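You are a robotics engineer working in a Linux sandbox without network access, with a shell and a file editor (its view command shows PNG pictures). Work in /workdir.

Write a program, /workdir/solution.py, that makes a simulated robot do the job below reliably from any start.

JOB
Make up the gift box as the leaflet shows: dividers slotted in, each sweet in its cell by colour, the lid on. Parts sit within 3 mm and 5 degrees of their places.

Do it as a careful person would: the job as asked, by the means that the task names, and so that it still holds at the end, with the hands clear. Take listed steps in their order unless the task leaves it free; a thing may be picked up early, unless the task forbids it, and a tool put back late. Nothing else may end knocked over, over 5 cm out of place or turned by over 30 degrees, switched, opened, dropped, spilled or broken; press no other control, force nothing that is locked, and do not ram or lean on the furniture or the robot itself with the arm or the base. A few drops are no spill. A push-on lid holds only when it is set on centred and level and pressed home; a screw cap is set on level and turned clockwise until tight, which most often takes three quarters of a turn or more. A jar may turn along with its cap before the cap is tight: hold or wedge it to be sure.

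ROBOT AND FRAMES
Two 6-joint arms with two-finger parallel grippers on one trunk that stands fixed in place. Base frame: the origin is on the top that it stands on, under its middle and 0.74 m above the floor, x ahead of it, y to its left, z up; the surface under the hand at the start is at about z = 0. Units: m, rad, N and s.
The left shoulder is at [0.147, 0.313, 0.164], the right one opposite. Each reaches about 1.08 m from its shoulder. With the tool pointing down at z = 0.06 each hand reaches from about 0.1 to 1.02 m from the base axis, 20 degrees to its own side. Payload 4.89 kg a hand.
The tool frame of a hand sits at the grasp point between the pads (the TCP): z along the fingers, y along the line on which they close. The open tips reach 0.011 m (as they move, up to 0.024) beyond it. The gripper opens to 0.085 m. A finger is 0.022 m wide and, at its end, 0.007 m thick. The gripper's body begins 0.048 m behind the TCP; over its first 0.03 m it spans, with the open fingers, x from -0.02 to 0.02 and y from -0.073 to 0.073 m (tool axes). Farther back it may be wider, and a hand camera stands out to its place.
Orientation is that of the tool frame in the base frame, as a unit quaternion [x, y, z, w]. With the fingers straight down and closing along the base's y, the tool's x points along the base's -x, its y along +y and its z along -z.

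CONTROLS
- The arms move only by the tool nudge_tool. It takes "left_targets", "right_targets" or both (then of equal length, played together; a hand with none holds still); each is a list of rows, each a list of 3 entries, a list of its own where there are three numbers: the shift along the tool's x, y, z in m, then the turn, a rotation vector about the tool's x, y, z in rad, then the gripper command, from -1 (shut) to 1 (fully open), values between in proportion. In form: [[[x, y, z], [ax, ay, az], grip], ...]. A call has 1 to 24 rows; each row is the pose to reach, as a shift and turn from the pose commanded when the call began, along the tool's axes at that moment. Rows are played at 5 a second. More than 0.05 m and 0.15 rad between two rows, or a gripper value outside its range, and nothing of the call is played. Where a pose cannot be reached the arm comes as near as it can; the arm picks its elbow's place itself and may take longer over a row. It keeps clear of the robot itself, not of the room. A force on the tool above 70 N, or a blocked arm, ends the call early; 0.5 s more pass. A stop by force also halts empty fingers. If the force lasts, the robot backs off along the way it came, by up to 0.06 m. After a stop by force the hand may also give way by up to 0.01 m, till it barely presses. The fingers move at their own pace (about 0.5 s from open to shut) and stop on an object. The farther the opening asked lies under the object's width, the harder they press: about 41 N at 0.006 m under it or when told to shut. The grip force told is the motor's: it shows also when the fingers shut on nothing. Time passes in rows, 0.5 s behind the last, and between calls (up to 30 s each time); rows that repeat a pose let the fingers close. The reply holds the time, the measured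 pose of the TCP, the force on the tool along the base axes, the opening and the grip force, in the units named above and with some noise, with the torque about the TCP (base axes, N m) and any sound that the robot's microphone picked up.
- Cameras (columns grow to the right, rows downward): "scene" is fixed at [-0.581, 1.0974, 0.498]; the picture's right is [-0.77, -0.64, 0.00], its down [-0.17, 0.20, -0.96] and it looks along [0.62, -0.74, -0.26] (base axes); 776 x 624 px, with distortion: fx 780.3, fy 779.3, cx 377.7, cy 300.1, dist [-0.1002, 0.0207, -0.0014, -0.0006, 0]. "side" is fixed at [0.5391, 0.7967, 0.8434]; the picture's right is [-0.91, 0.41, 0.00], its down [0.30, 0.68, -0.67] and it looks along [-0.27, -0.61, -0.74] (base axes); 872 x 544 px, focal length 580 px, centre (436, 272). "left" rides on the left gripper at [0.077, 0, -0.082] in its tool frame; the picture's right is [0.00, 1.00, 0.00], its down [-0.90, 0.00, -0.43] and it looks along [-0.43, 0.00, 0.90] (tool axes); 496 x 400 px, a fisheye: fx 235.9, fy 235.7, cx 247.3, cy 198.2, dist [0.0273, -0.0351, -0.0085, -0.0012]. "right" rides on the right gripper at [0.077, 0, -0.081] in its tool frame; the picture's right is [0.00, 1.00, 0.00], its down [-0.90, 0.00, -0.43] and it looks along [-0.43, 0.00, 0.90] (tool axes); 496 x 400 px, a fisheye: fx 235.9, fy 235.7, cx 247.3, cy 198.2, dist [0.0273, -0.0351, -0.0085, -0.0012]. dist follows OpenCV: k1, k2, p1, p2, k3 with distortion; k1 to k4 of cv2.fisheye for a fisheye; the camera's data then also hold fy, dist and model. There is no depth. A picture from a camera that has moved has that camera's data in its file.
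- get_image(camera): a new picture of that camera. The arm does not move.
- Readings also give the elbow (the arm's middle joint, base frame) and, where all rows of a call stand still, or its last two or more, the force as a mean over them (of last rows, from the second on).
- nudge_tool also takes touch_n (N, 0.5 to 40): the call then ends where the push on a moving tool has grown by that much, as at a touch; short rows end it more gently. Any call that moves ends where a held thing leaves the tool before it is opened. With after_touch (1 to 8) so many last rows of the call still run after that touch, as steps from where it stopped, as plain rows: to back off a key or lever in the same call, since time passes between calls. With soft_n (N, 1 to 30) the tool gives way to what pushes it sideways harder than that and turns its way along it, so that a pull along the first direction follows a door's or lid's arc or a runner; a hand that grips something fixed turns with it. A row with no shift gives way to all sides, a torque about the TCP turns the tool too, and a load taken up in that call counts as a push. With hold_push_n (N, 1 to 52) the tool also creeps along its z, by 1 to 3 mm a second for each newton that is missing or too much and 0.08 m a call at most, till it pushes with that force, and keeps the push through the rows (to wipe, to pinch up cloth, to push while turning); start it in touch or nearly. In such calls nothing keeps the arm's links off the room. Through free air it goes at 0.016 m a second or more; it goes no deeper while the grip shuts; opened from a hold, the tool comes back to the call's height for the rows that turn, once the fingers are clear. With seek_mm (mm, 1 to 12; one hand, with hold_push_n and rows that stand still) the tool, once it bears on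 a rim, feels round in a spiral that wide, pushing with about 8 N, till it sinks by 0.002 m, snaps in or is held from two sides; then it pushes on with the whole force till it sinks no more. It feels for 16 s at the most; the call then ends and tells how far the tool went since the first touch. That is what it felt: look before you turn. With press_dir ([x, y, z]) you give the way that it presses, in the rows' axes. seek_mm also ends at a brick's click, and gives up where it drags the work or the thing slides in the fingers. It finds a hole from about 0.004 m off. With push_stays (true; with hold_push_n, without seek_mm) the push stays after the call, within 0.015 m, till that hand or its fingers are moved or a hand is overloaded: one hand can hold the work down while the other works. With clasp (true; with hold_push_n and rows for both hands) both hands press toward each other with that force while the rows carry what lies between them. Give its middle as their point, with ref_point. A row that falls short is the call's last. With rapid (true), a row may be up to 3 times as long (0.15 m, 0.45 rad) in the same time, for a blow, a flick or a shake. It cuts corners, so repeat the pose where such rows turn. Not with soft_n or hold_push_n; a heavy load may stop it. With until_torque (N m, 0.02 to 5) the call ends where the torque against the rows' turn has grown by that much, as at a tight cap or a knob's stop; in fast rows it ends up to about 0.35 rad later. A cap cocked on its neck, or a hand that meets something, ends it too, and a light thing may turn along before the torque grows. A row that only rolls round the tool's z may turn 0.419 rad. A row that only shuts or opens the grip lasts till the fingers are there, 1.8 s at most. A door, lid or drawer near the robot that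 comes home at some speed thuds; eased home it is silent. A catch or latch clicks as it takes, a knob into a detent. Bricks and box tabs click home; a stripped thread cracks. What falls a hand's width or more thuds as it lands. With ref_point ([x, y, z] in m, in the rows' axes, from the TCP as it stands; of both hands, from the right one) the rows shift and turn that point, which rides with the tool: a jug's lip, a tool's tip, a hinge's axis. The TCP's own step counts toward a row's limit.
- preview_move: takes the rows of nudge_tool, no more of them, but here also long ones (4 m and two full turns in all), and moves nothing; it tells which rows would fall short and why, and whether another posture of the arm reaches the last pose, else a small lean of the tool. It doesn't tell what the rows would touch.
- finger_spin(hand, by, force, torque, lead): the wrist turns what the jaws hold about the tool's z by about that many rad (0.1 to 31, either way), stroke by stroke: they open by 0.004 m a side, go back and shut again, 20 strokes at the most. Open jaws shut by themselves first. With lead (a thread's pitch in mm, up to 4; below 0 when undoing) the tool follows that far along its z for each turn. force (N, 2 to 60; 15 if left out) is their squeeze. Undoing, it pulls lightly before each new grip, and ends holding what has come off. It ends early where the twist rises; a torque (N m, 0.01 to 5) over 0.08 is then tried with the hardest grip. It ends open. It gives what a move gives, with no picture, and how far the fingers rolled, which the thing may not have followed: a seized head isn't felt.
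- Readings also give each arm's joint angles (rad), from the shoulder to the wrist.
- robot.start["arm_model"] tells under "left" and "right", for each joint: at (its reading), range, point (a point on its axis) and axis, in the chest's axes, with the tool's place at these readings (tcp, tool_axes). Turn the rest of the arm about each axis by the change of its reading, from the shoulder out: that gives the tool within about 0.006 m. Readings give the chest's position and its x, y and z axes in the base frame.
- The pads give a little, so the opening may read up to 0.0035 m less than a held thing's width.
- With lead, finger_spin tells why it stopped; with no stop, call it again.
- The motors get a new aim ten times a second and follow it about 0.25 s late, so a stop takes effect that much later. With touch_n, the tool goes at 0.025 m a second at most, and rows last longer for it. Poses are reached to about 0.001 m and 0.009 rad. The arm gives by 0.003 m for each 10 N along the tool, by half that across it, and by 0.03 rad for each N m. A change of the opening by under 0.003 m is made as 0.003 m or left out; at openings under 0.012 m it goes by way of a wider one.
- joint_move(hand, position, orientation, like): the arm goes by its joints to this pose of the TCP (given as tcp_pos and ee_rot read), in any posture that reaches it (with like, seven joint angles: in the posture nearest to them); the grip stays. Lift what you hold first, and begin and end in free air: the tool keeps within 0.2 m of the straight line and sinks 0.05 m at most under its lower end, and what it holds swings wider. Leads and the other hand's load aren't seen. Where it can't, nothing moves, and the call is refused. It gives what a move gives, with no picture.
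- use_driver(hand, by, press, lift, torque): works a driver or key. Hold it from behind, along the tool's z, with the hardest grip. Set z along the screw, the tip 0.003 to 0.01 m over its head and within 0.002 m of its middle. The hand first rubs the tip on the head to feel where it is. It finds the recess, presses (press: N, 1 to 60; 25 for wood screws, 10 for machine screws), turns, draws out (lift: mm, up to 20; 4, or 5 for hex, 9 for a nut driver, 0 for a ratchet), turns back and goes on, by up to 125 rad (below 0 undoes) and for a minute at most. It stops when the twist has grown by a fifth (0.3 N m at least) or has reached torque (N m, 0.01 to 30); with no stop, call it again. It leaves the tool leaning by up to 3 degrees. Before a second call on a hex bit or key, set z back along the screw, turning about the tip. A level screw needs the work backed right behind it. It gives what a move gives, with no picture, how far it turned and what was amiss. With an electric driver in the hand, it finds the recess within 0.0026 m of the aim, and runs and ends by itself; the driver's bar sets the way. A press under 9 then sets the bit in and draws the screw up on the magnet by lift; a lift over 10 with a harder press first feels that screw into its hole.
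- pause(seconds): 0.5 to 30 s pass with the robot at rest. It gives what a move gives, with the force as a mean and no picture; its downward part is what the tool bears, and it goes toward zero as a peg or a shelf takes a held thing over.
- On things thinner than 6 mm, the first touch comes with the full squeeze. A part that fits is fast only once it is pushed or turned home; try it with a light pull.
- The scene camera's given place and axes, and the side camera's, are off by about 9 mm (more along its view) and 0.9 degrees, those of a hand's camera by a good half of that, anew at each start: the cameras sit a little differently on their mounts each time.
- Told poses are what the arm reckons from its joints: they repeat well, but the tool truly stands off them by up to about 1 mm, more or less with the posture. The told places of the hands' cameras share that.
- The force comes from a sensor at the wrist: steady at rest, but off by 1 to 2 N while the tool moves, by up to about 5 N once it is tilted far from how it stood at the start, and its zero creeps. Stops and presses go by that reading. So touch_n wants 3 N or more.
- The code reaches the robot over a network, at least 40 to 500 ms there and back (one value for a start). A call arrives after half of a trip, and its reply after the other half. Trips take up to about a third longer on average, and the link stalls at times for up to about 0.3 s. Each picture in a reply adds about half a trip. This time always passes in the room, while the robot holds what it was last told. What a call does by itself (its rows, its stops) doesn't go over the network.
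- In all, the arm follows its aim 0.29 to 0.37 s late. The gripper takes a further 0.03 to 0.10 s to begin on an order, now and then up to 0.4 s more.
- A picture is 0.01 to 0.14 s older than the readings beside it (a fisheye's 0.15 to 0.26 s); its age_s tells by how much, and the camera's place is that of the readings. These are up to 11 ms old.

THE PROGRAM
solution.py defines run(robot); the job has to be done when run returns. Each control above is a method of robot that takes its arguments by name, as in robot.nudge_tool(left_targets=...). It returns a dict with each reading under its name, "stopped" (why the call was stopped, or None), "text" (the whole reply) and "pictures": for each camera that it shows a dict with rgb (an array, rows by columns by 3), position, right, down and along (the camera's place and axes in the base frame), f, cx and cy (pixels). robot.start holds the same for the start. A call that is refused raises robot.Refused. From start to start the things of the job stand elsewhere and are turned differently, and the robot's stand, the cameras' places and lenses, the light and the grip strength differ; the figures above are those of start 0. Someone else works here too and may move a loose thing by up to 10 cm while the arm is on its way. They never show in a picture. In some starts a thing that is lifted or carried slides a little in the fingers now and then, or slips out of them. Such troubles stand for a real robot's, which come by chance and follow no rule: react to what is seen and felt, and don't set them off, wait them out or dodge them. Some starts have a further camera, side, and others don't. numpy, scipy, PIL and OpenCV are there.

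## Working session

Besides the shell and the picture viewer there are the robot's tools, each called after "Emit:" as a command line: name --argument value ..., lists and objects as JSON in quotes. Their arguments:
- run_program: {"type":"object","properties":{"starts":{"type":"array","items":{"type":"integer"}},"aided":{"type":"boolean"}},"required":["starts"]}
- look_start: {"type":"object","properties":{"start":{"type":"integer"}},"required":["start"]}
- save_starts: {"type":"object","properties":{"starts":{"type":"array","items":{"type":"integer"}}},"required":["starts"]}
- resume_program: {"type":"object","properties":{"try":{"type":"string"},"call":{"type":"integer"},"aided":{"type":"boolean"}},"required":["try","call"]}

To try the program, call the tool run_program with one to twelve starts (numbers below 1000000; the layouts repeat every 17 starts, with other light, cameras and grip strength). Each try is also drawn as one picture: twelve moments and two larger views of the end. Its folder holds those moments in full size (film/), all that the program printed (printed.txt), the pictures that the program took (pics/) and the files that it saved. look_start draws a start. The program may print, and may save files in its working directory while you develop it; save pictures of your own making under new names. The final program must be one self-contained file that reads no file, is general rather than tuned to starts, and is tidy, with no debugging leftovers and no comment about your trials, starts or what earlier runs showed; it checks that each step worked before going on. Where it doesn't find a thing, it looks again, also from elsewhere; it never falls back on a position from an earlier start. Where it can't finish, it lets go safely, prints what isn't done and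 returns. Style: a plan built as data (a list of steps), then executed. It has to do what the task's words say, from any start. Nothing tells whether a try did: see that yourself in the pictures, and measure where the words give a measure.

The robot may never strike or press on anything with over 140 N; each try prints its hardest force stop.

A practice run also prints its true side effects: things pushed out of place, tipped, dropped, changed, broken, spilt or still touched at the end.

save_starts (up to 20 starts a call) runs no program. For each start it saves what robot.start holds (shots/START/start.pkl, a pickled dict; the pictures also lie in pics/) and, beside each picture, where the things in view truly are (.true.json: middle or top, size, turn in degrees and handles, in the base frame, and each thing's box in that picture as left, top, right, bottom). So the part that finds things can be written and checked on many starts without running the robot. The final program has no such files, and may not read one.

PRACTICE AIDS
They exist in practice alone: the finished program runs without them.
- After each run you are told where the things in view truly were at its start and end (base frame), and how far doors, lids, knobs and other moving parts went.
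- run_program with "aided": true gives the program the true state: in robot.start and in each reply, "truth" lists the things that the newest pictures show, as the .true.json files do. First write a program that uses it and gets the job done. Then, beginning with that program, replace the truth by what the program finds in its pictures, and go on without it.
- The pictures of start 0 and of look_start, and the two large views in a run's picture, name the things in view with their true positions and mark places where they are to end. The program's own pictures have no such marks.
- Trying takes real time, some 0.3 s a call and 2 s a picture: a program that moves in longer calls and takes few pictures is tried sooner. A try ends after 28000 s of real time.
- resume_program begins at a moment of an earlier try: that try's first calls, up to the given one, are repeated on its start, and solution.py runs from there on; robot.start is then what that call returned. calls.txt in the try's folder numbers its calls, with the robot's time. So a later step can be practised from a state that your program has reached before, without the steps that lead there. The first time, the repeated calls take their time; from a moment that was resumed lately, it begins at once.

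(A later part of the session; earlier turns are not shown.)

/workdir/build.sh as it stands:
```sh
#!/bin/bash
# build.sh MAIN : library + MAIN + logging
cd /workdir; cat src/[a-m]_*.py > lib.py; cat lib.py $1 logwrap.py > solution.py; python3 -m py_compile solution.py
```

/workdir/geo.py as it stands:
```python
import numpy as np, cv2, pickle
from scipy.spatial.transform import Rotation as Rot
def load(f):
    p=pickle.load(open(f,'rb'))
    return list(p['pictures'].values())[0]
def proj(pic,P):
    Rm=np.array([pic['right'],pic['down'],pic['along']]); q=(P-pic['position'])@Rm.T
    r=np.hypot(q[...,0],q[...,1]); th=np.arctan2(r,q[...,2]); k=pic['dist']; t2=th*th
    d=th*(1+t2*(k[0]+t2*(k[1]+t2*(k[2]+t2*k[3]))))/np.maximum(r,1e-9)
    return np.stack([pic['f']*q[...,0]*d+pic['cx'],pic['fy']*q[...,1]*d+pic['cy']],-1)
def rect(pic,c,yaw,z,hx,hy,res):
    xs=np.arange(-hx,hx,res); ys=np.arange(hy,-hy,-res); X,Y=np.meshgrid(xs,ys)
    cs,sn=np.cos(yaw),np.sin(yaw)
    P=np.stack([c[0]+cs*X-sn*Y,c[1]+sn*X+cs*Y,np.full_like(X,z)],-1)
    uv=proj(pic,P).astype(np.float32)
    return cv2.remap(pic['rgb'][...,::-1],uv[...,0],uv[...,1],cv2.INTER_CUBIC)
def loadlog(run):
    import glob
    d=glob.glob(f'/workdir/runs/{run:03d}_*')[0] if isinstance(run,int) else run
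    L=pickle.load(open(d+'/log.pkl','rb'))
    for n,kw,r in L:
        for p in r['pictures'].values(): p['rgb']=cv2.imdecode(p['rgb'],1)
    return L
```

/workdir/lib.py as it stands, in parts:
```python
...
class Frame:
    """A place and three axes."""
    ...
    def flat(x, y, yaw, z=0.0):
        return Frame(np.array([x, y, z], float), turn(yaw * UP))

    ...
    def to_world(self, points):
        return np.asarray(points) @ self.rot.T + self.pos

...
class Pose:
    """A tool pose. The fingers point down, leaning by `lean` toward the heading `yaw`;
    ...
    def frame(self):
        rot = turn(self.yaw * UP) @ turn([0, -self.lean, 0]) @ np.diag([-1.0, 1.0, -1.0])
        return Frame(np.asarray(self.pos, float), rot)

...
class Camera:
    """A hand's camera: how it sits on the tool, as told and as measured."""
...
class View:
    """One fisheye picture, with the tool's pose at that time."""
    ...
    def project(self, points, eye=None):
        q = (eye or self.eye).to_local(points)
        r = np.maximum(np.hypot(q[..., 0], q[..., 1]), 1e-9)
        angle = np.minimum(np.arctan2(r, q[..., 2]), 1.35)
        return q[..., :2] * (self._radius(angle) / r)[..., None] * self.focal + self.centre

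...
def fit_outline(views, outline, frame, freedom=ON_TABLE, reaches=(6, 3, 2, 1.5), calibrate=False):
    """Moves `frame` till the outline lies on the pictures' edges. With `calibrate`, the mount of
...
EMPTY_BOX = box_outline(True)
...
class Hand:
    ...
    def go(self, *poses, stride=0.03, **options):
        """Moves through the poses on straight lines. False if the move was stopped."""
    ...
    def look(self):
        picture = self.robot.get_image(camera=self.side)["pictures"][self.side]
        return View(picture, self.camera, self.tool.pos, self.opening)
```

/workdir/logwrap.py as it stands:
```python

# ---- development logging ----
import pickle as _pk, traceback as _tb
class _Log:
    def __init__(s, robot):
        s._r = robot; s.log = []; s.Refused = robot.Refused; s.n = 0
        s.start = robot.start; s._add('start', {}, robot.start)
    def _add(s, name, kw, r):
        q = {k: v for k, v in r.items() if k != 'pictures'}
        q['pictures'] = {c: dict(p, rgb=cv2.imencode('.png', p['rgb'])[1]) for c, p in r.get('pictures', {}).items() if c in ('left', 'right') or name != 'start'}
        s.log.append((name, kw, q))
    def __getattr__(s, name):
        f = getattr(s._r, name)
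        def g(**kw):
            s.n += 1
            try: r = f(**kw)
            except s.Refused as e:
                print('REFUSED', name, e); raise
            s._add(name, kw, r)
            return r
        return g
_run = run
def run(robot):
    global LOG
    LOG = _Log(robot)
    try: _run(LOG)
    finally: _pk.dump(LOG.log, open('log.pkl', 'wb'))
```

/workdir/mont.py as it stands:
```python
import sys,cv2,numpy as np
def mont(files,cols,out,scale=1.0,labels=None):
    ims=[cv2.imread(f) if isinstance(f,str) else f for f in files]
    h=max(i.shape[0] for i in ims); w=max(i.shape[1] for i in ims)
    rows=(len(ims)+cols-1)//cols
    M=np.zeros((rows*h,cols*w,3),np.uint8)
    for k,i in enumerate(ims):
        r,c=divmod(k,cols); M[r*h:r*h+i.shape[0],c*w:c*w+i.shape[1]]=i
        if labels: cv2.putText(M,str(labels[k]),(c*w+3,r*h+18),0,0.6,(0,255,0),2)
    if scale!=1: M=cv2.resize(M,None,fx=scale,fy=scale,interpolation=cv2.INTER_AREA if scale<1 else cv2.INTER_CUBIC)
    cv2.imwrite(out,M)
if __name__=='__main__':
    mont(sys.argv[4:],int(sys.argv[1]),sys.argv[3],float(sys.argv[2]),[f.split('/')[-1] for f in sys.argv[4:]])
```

View /workdir/v/a.png

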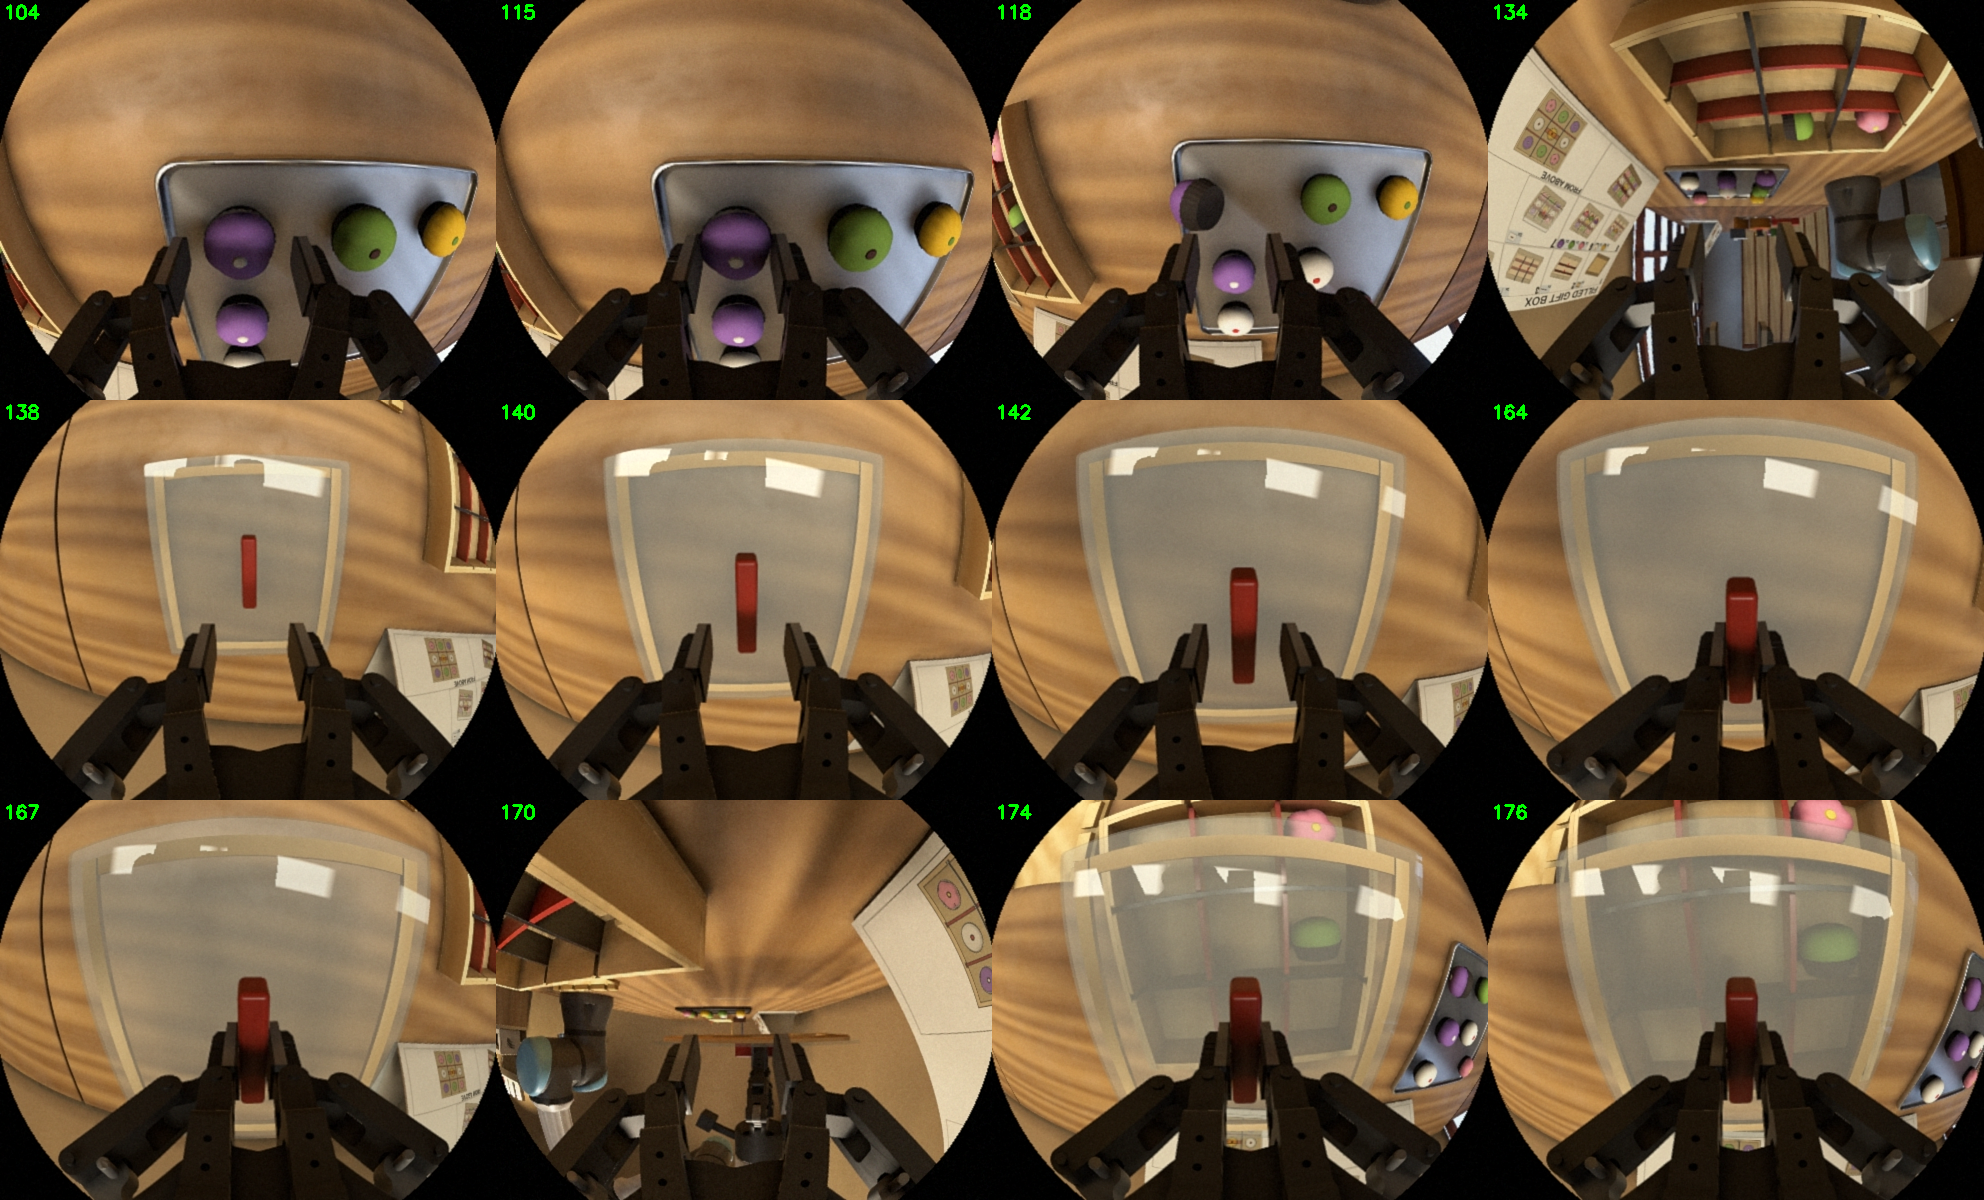

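```bash
cd /workdir && sed -n '244,252p' runs/009_start0/calls.txt; cat > resume.py <<'E'

def resume(robot):
    if 'arm_model' in robot.start and 'left' in robot.start.get('pictures',{}) and 'right' in robot.start['pictures']: return
    s = dict(robot.pause(seconds=0.5)); s['pictures'] = {}
    for c in ('left','right'): s['pictures'].update(robot.get_image(camera=c)['pictures'])
    s['arm_model'] = {'left': {'point': [[0.06,0.42,0]]}, 'right': {'point': [[0.06,-0.42,0]]}}
    robot.start = s
E
cat > exp.py <<'E'
def run(robot):
    np.set_printoptions(precision=4,suppress=True,linewidth=200)
    resume(robot)
    R = Hand(robot,'right'); L = Hand(robot,'left')
    print(L.tool.pos,L.opening,L.squeeze); L.asked_opening=0.038
    R.go(Pose(np.array([0.36,-0.15,0.2]),-np.pi/2,0),Pose(np.array([0.36,-0.08,0.14]),-np.pi/2,-1.4)); print(R.tool.pos,R.pose)
    L.go(Pose(np.array([0.36,0.2,0.245]),0),Pose(np.array([0.36,0.05,0.245]),-np.pi/2),Pose(np.array([0.36,-0.07,0.245]),-np.pi/2)); R.look(); print(L.tool.pos,L.pose)
    L.go(Pose(np.array([0.36,-0.04,0.245]),-np.pi/2),Pose(np.array([0.36,-0.04,0.245]),0)); R.look(); print(L.tool.pos,L.pose)
    L.go(Pose(np.array([0.36,-0.04,0.245]),-np.pi/4)); R.look(); print(L.tool.pos,L.pose)
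E
cat resume.py exp.py > exp2.py; ./build.sh exp2.py
```

```text
244 350.0 s pause
245 350.1 s get_image
246 352.4 s nudge_tool
247 353.6 s pause
248 353.8 s get_image
249 357.5 s nudge_tool
250 357.7 s get_image
251 359.8 s nudge_tool
252 360.9 s pause
```

Emit:
resume_program --try "009_start0" --call 247 --aided true

```text
start 0: the program ran to its end; ended at 378 s after 12 calls; force stops 0; side effects: gb sweet0 is still touched; picture: runs/010_start0/film.png
truly, at the start (base frame, m): wooden gift box middle [0.345, 0.048, 0.023], turned 8.0 degrees; long divider middle [0.138, -0.176, 0.02], turned -95.0 degrees; short divider middle [0.206, -0.181, 0.02], turned -95.0 degrees; long divider middle [0.172, -0.178, 0.02], turned -95.0 degrees; short divider middle [0.24, -0.184, 0.02], turned -95.0 degrees; pink mochi sweet middle [0.45, 0.407, 0.02], turned -90.0 degrees; green mochi sweet middle [0.376, 0.48, 0.02], turned -53.0 degrees; purple mochi sweet middle [0.303, 0.332, 0.02], turned -16.0 degrees; white mochi sweet middle [0.376, 0.406, 0.02], turned 21.0 degrees; yellow mochi sweet middle [0.302, 0.48, 0.02], turned 58.0 degrees; white mochi sweet middle [0.451, 0.333, 0.02], turned 95.0 degrees; purple mochi sweet middle [0.377, 0.332, 0.02], turned 132.0 degrees; green mochi sweet middle [0.302, 0.406, 0.02], turned 169.0 degrees; pink mochi sweet middle [0.45, 0.481, 0.02], turned -154.0 degrees; clear lid middle [0.48, -0.245, 0.016], turned 9.0 degrees; gift box leaflet middle [0.625, 0.159, 0.133], turned -89.0 degrees
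truly, at the end (base frame, m): wooden gift box middle [0.346, 0.047, 0.023], turned 9.0 degrees; long divider middle [0.35, 0.017, 0.018], turned -171.0 degrees; short divider middle [0.311, 0.042, 0.018], turned -81.0 degrees; long divider middle [0.341, 0.078, 0.018], turned -171.0 degrees; short divider middle [0.38, 0.053, 0.018], turned -81.0 degrees; pink mochi sweet middle [0.36, -0.041, 0.225], turned -134.0 degrees; green mochi sweet middle [0.376, 0.48, 0.02], turned -53.0 degrees; purple mochi sweet middle [0.303, 0.332, 0.02], turned -16.0 degrees; white mochi sweet middle [0.376, 0.406, 0.02], turned 21.0 degrees; yellow mochi sweet middle [0.302, 0.48, 0.02], turned 58.0 degrees; white mochi sweet middle [0.451, 0.333, 0.02], turned 95.0 degrees; purple mochi sweet middle [0.377, 0.332, 0.02], turned 132.0 degrees; green mochi sweet middle [0.302, 0.406, 0.02], turned 169.0 degrees; pink mochi sweet middle [0.45, 0.481, 0.02], turned -154.0 degrees; clear lid middle [0.48, -0.245, 0.016], turned 9.0 degrees; divider holder middle [0.189, -0.18, 0.009], turned -95.0 degrees
[0.4498 0.4068 0.0998] 0.0397 5.2
[ 0.3606 -0.0799  0.1395] Pose(pos=array([ 0.3606, -0.0799,  0.1395]), yaw=np.float64(-1.5740388355381087), lean=np.float64(-1.4016036777891727))
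[ 0.3582 -0.069   0.2464] Pose(pos=array([ 0.3582, -0.069 ,  0.2464]), yaw=np.float64(-1.5721947819877142), lean=np.float64(0.00423543857724073))
[ 0.3602 -0.0398  0.2448] Pose(pos=array([ 0.3602, -0.0398,  0.2448]), yaw=np.float64(-0.005996000095730647), lean=np.float64(-0.0019880053804816385))
[ 0.3604 -0.04    0.2448] Pose(pos=array([ 0.3604, -0.04  ,  0.2448]), yaw=np.float64(-0.7769866312748755), lean=np.float64(-0.007821286819271))
```

```bash
cd /workdir && cat > t.py <<'E'
from geo import *; from mont import mont
L=loadlog(10); ims=[]
for i,(n,kw,r) in enumerate(L):
    if n=='nudge_tool': last=r
    if n=='get_image' and i>4:
        p=r['pictures']['right']; c=np.array(last['left_tcp_pos'])
        res=0.00015
        X,Z=np.meshgrid(np.arange(-0.05,0.05,res),np.arange(0.045,-0.045,-res))
        P=np.stack([c[0]+X,c[1]+0*X-(0.0 if len(ims) else 0.0),c[2]+Z],-1)
        uv=proj(p,P).astype(np.float32)
        im=cv2.remap(p['rgb'][...,::-1].copy(),uv[...,0],uv[...,1],cv2.INTER_CUBIC)
        im=(255*(im/255.)**0.6).astype(np.uint8)
        for k in range(0,101,10):
            cv2.line(im,(int(k*.001/res),0),(int(k*.001/res),12),(0,255,255),1); cv2.line(im,(0,int((k+5)*.001/res)),(12,int((k+5)*.001/res)),(0,255,255),1)
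        ims.append(im); print(p['position'],c)
mont(ims,3,'v/a.png')
E
python3 t.py
```

```text
[ 0.3613 -0.1468  0.2278] [ 0.3582 -0.069   0.2464]
[ 0.3612 -0.1468  0.2278] [ 0.3602 -0.0398  0.2448]
[ 0.3612 -0.1468  0.2278] [ 0.3604 -0.04    0.2448]
```

View /workdir/v/a.png

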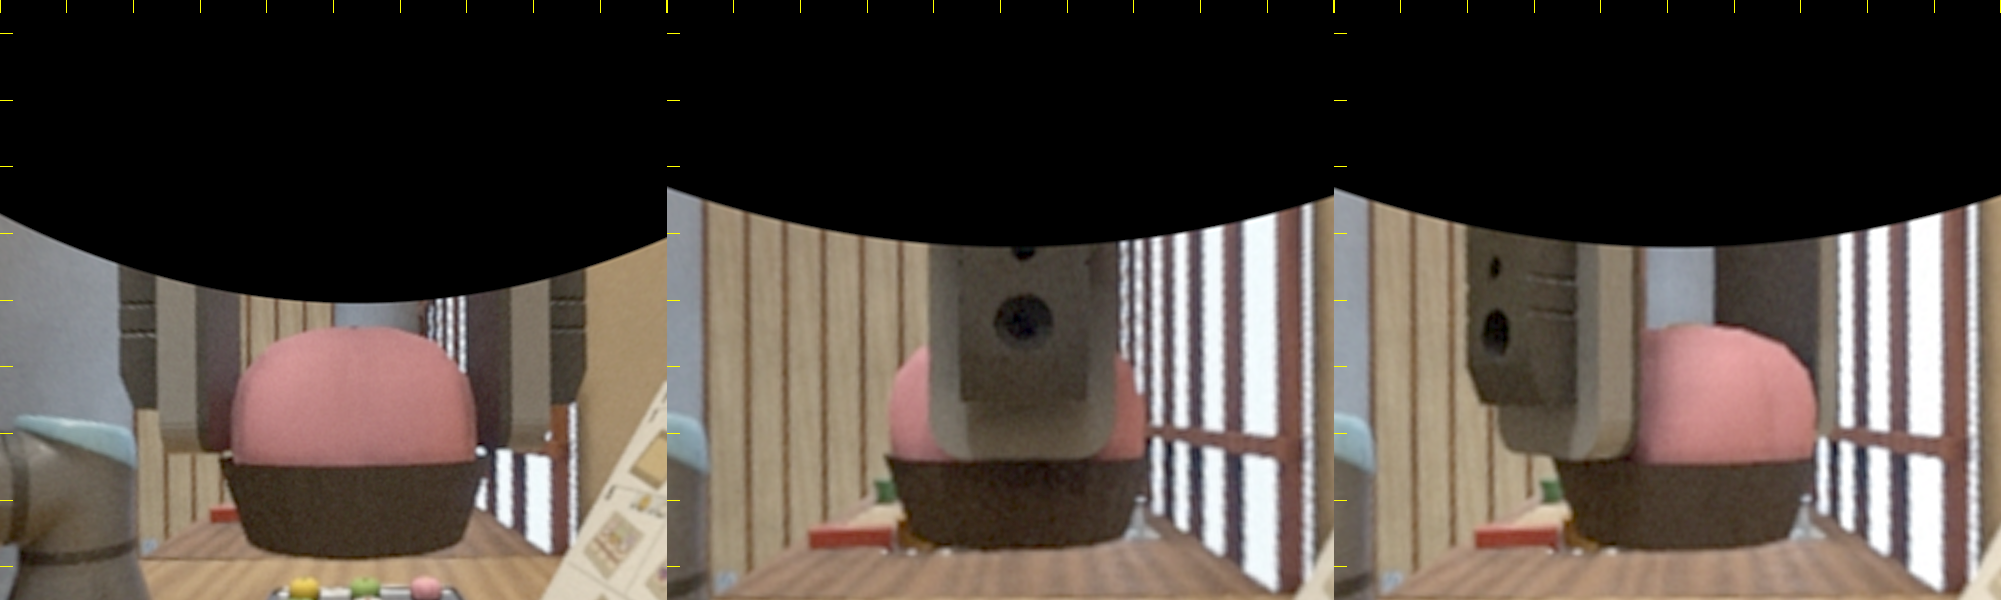

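```bash
cd /workdir && sed -i 's/-np.pi\/2,-1.4/-np.pi\/2,-1.6/; s/0\.245/0.21/g; s/0.36,-0.07,/0.36,-0.06,/' exp.py && cat resume.py exp.py > exp2.py; ./build.sh exp2.py; cat exp.py
```

```text
def run(robot):
    np.set_printoptions(precision=4,suppress=True,linewidth=200)
    resume(robot)
    R = Hand(robot,'right'); L = Hand(robot,'left')
    print(L.tool.pos,L.opening,L.squeeze); L.asked_opening=0.038
    R.go(Pose(np.array([0.36,-0.15,0.2]),-np.pi/2,0),Pose(np.array([0.36,-0.08,0.14]),-np.pi/2,-1.6)); print(R.tool.pos,R.pose)
    L.go(Pose(np.array([0.36,0.2,0.21]),0),Pose(np.array([0.36,0.05,0.21]),-np.pi/2),Pose(np.array([0.36,-0.06,0.21]),-np.pi/2)); R.look(); print(L.tool.pos,L.pose)
    L.go(Pose(np.array([0.36,-0.04,0.21]),-np.pi/2),Pose(np.array([0.36,-0.04,0.21]),0)); R.look(); print(L.tool.pos,L.pose)
    L.go(Pose(np.array([0.36,-0.04,0.21]),-np.pi/4)); R.look(); print(L.tool.pos,L.pose)
```

Emit:
resume_program --try "009_start0" --call 247 --aided true

```text
start 0: the program ran to its end; ended at 378 s after 12 calls; force stops 0; side effects: gb sweet0 is still touched; picture: runs/011_start0/film.png
truly, at the start (base frame, m): wooden gift box middle [0.345, 0.048, 0.023], turned 8.0 degrees; long divider middle [0.138, -0.176, 0.02], turned -95.0 degrees; short divider middle [0.206, -0.181, 0.02], turned -95.0 degrees; long divider middle [0.172, -0.178, 0.02], turned -95.0 degrees; short divider middle [0.24, -0.184, 0.02], turned -95.0 degrees; pink mochi sweet middle [0.45, 0.407, 0.02], turned -90.0 degrees; green mochi sweet middle [0.376, 0.48, 0.02], turned -53.0 degrees; purple mochi sweet middle [0.303, 0.332, 0.02], turned -16.0 degrees; white mochi sweet middle [0.376, 0.406, 0.02], turned 21.0 degrees; yellow mochi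 sweet middle [0.302, 0.48, 0.02], turned 58.0 degrees; white mochi sweet middle [0.451, 0.333, 0.02], turned 95.0 degrees; purple mochi sweet middle [0.377, 0.332, 0.02], turned 132.0 degrees; green mochi sweet middle [0.302, 0.406, 0.02], turned 169.0 degrees; pink mochi sweet middle [0.45, 0.481, 0.02], turned -154.0 degrees; clear lid middle [0.48, -0.245, 0.016], turned 9.0 degrees; gift box leaflet middle [0.625, 0.159, 0.133], turned -89.0 degrees
truly, at the end (base frame, m): wooden gift box middle [0.346, 0.047, 0.023], turned 9.0 degrees; long divider middle [0.35, 0.017, 0.018], turned -171.0 degrees; short divider middle [0.311, 0.042, 0.018], turned -81.0 degrees; long divider middle [0.341, 0.078, 0.018], turned -171.0 degrees; short divider middle [0.38, 0.053, 0.018], turned -81.0 degrees; pink mochi sweet middle [0.36, -0.04, 0.189], turned -135.0 degrees; green mochi sweet middle [0.376, 0.48, 0.02], turned -53.0 degrees; purple mochi sweet middle [0.303, 0.332, 0.02], turned -16.0 degrees; white mochi sweet middle [0.376, 0.406, 0.02], turned 21.0 degrees; yellow mochi sweet middle [0.302, 0.48, 0.02], turned 58.0 degrees; white mochi sweet middle [0.451, 0.333, 0.02], turned 95.0 degrees; purple mochi sweet middle [0.377, 0.332, 0.02], turned 132.0 degrees; green mochi sweet middle [0.302, 0.406, 0.02], turned 169.0 degrees; pink mochi sweet middle [0.45, 0.481, 0.02], turned -154.0 degrees; clear lid middle [0.48, -0.245, 0.016], turned 9.0 degrees; divider holder middle [0.189, -0.18, 0.009], turned -95.0 degrees
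[0.4498 0.4068 0.0998] 0.0397 5.2
[ 0.3606 -0.0798  0.1399] Pose(pos=array([ 0.3606, -0.0798,  0.1399]), yaw=np.float64(-1.5778128389834112), lean=np.float64(-1.599811940003706))
[ 0.3585 -0.0598  0.2106] Pose(pos=array([ 0.3585, -0.0598,  0.2106]), yaw=np.float64(-1.5764459841984808), lean=np.float64(0.005649680264383638))
[ 0.3603 -0.0397  0.2106] Pose(pos=array([ 0.3603, -0.0397,  0.2106]), yaw=np.float64(0.005997982054072204), lean=np.float64(-0.001993987411264616))
[ 0.3606 -0.0396  0.2096] Pose(pos=array([ 0.3606, -0.0396,  0.2096]), yaw=np.float64(-0.7885056947010506), lean=np.float64(-0.000768474539309046))
```

```bash
cd /workdir && sed -i 's/loadlog(10)/loadlog(11)/' t.py && python3 t.py
```

```text
[ 0.3607 -0.1634  0.2132] [ 0.3585 -0.0598  0.2106]
[ 0.3608 -0.1632  0.2132] [ 0.3603 -0.0397  0.2106]
[ 0.3608 -0.1632  0.2132] [ 0.3606 -0.0396  0.2096]
```

View /workdir/v/a.png

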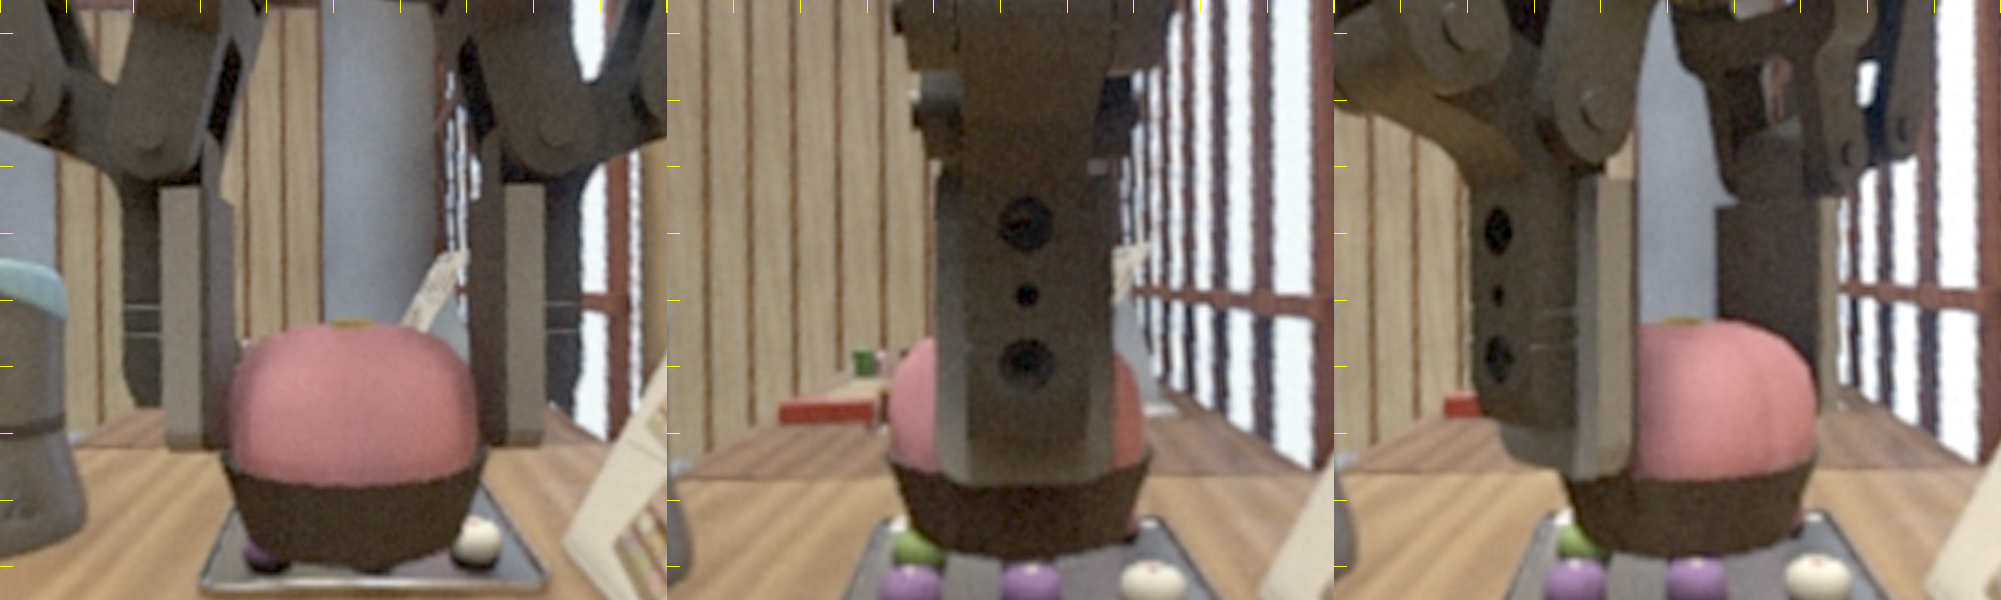

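```bash
cd /workdir && cat > dev.py <<'E'
from lib import *
from geo import loadlog
from mont import mont
import pickle, json, glob
def toolof(r,side): return Frame(np.array(r[side+'_tcp_pos']),Rotation.from_quat(r[side+'_ee_rot']).as_matrix())
def views(run,cams=None):
    """{index: View}; cameras are built from the first picture of each side"""
    L=loadlog(run); cams={} if cams is None else cams; out={}; last=None
    for i,(n,kw,r) in enumerate(L):
        if 'left_tcp_pos' in r: last=r
        for side,p in r['pictures'].items():
            if side not in ('left','right'): continue
            if side not in cams: cams[side]=Camera(p,toolof(last,side))
            v=View(p,cams[side],last[side+'_tcp_pos'],last[side+'_width']); v.side=side; v.truth=r.get('truth'); v.raw=p['rgb']; v.opening=last[side+'_width']
            if n=='get_image': out[i]=v
    return out,cams,L
def top(v,frame,hx,hy,cell,img=None):
    x,y=np.meshgrid(np.arange(-hx,hx,cell),np.arange(hy,-hy,-cell))
    uv=v.project(frame.to_world(np.stack([x,y,0*x],-1))).astype(np.float32)
    return cv2.remap(v.raw[...,::-1].copy() if img is None else img,uv[...,0],uv[...,1],cv2.INTER_CUBIC)
def draw(v,outline=None,frame=None,s=2,im=None,col=(0,255,0),gamma=0.8):
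    if im is None: im=cv2.resize((255*(v.raw[...,::-1]/255.)**gamma).astype(np.uint8),None,fx=s,fy=s,interpolation=cv2.INTER_CUBIC)
    if outline is not None:
        for p in v.project(frame.to_world(outline.points if hasattr(outline,'points') else outline)):
            cv2.circle(im,(int((p[0]+.5)*s),int((p[1]+.5)*s)),1,col,-1)
    return im
E
cat > t.py <<'E'
from dev import *
np.set_printoptions(precision=4,suppress=True)
V8,cams,_=views(8)
f=fit_outline([V8[i] for i in (4,6,8,10)],EMPTY_BOX,Frame.flat(.345,.048,.14),reaches=(12,8,4,2.5,2,1.5),calibrate=True); print(f.support,cams['right'].mount.pos)
V,cams,_=views(9,cams)
lid=Frame.flat(.48,-.245,np.radians(9),0.006)
ims=[]
for i in (138,140,142):
    im=top(V[i],lid,0.125,0.11,0.0004)
    ims.append(im)
mont(ims,3,'v/a.png')
for i in (138,140,142):
  for z in (0.0,0.006):
    lid=Frame.flat(.48,-.245,np.radians(9),z)
    g=top(V[i],lid,0.125,0.11,0.0002,V[i].grey)
    for name,prof,ax in (('y',g[:,900:1000].mean(1),np.arange(0.11,-0.11,-0.0002)),('y2',g[:,250:350].mean(1),np.arange(0.11,-0.11,-0.0002)),('x',g[400:470].mean(0),np.arange(-0.125,0.125,0.0002))):
        d=np.gradient(cv2.GaussianBlur(prof[:,None],(0,0),2)[:,0]); 
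        from scipy.signal import find_peaks
        k=find_peaks(abs(d),height=0.5)[0]
        print(i,z,name,[(round(ax[j]*1000,1),round(float(d[j]),1)) for j in k if abs(ax[j])>0.07])
for s in range(17):
    T=pickle.load(open(f'shots/{s}/start.pkl','rb')); 
    D={}
    for fn in glob.glob(f'shots/{s}/pics/*.true.json'):
        J=json.load(open(fn)); J=J if isinstance(J,list) else J.get('things',J)
        for t in J: D[t['name']]=t
    b=D['wooden gift box']; l=D['gift box leaflet']; print(s,b['centre'],l['centre'],l['yaw'],D.get('clear lid',{}).get('centre'))
E
python3 t.py
```

```text
0.948971820258949 [ 0.0753 -0.0032 -0.0838]
138 0.0 y [(np.float64(102.2), 1.1), (np.float64(93.0), 1.6), (np.float64(82.6), -2.6), (np.float64(-82.6), 3.1), (np.float64(-92.8), -2.0), (np.float64(-102.4), -1.3)]
138 0.0 y2 [(np.float64(100.6), 1.2), (np.float64(91.6), 1.9), (np.float64(81.2), -4.2), (np.float64(78.8), 0.8), (np.float64(-83.6), 2.3), (np.float64(-93.8), -1.2), (np.float64(-103.6), -2.6)]
138 0.0 x [(np.float64(-112.8), 0.5), (np.float64(-107.6), 4.6), (np.float64(-103.4), 0.6), (np.float64(-93.6), -0.7), (np.float64(-79.8), -5.4), (np.float64(92.0), -0.6), (np.float64(96.2), 3.3), (np.float64(106.8), -2.0), (np.float64(115.2), -0.6), (np.float64(116.2), -0.5)]
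138 0.006 y [(np.float64(99.4), 1.2), (np.float64(90.6), 1.7), (np.float64(80.4), -2.7), (np.float64(-80.4), 3.0), (np.float64(-90.6), -2.0), (np.float64(-100.0), -1.3)]
138 0.006 y2 [(np.float64(98.0), 1.2), (np.float64(89.2), 1.9), (np.float64(79.2), -4.3), (np.float64(76.6), 0.9), (np.float64(-81.4), 2.4), (np.float64(-91.4), -1.3), (np.float64(-101.0), -2.6)]
138 0.006 x [(np.float64(-111.8), 0.6), (np.float64(-106.6), 4.7), (np.float64(-102.8), 0.6), (np.float64(-93.2), -0.7), (np.float64(-79.6), -5.4), (np.float64(87.6), -0.6), (np.float64(91.8), 3.3), (np.float64(102.0), -2.0), (np.float64(110.4), -0.6), (np.float64(111.4), -0.5), (np.float64(123.4), -0.6)]
140 0.0 y [(np.float64(103.6), 1.0), (np.float64(94.6), 1.9), (np.float64(84.0), -3.7), (np.float64(81.2), 0.8), (np.float64(-80.4), -0.7), (np.float64(-83.2), 4.5), (np.float64(-93.8), -3.0), (np.float64(-102.6), -0.9)]
140 0.0 y2 [(np.float64(104.2), 0.6), (np.float64(102.2), 1.1), (np.float64(93.2), 2.6), (np.float64(85.4), 0.5), (np.float64(82.6), -6.2), (np.float64(80.4), 1.5), (np.float64(-84.2), 2.4), (np.float64(-94.6), -0.8), (np.float64(-105.4), -2.6)]
140 0.0 x [(np.float64(-113.4), 1.6), (np.float64(-110.2), -0.6), (np.float64(-108.6), -0.5), (np.float64(-104.2), 2.5), (np.float64(-97.8), 5.7), (np.float64(-93.8), -0.6), (np.float64(-77.4), -7.3), (np.float64(93.8), -0.6), (np.float64(98.4), 3.7), (np.float64(108.8), -1.7)]
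140 0.006 y [(np.float64(99.8), 1.0), (np.float64(91.0), 2.1), (np.float64(80.8), -4.0), (np.float64(-77.6), -0.7), (np.float64(-80.2), 4.6), (np.float64(-90.4), -3.0), (np.float64(-99.2), -1.0)]
140 0.006 y2 [(np.float64(100.2), 0.6), (np.float64(98.4), 1.2), (np.float64(89.8), 2.7), (np.float64(82.2), 0.5), (np.float64(79.6), -6.4), (np.float64(77.4), 1.5), (np.float64(-81.2), 2.5), (np.float64(-91.2), -0.8), (np.float64(-101.8), -2.7)]
140 0.006 x [(np.float64(-112.0), 1.7), (np.float64(-109.8), -0.6), (np.float64(-107.4), -0.5), (np.float64(-103.0), 2.6), (np.float64(-96.8), 5.8), (np.float64(-93.2), -0.6), (np.float64(-77.2), -7.5), (np.float64(87.6), -0.6), (np.float64(92.0), 3.8), (np.float64(102.2), -1.8), (np.float64(122.8), -0.5)]
142 0.0 y [(np.float64(97.8), 2.2), (np.float64(84.4), -2.4), (np.float64(77.0), -1.5), (np.float64(-84.2), 4.0), (np.float64(-89.4), -2.6), (np.float64(-94.8), -1.4), (np.float64(-100.2), 0.7), (np.float64(-108.6), 1.0)]
142 0.0 y2 [(np.float64(105.4), 2.1), (np.float64(103.0), 1.0), (np.float64(93.8), 2.5), (np.float64(83.2), -6.5), (np.float64(80.6), 1.3), (np.float64(-85.0), 2.0), (np.float64(-104.8), -1.8), (np.float64(-107.2), -2.6)]
142 0.0 x [(np.float64(-113.4), 2.2), (np.float64(-110.0), -0.5), (np.float64(-106.4), -0.5), (np.float64(-104.0), 2.8), (np.float64(-92.8), 6.9), (np.float64(-76.2), -7.4), (np.float64(99.8), 3.7), (np.float64(110.4), -1.4)]
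142 0.006 y [(np.float64(109.0), -0.7), (np.float64(93.4), 2.3), (np.float64(80.8), -1.0), (np.float64(74.2), -1.0), (np.float64(-73.0), 0.6), (np.float64(-80.6), 2.5), (np.float64(-85.6), -2.6), (np.float64(-97.2), 0.6), (np.float64(-103.6), 0.9), (np.float64(-108.2), 1.0)]
142 0.006 y2 [(np.float64(100.6), 2.2), (np.float64(98.2), 1.0), (np.float64(89.4), 2.6), (np.float64(79.2), -6.7), (np.float64(76.8), 1.3), (np.float64(-81.4), 2.0), (np.float64(-100.2), -1.8), (np.float64(-102.6), -2.7)]
142 0.006 x [(np.float64(-111.6), 2.3), (np.float64(-108.6), -0.6), (np.float64(-105.2), -0.6), (np.float64(-102.8), 2.8), (np.float64(-91.8), 7.4), (np.float64(-76.0), -7.7), (np.float64(92.0), 3.8), (np.float64(102.0), -1.5), (np.float64(119.0), -0.5), (np.float64(120.2), -0.5)]
0 [0.345, 0.048, 0.023] [0.625, 0.159, 0.133] -89.0 [0.48, -0.245, 0.016]Traceback (most recent call last):
  File "/workdir/t.py", line 27, in <module>
    b=D['wooden gift box']; l=D['gift box leaflet']; print(s,b['centre'],l['centre'],l['yaw'],D.get('clear lid',{}).get('centre'))
                              ~^^^^^^^^^^^^^^^^^^^^
KeyError: 'gift box leaflet'
```

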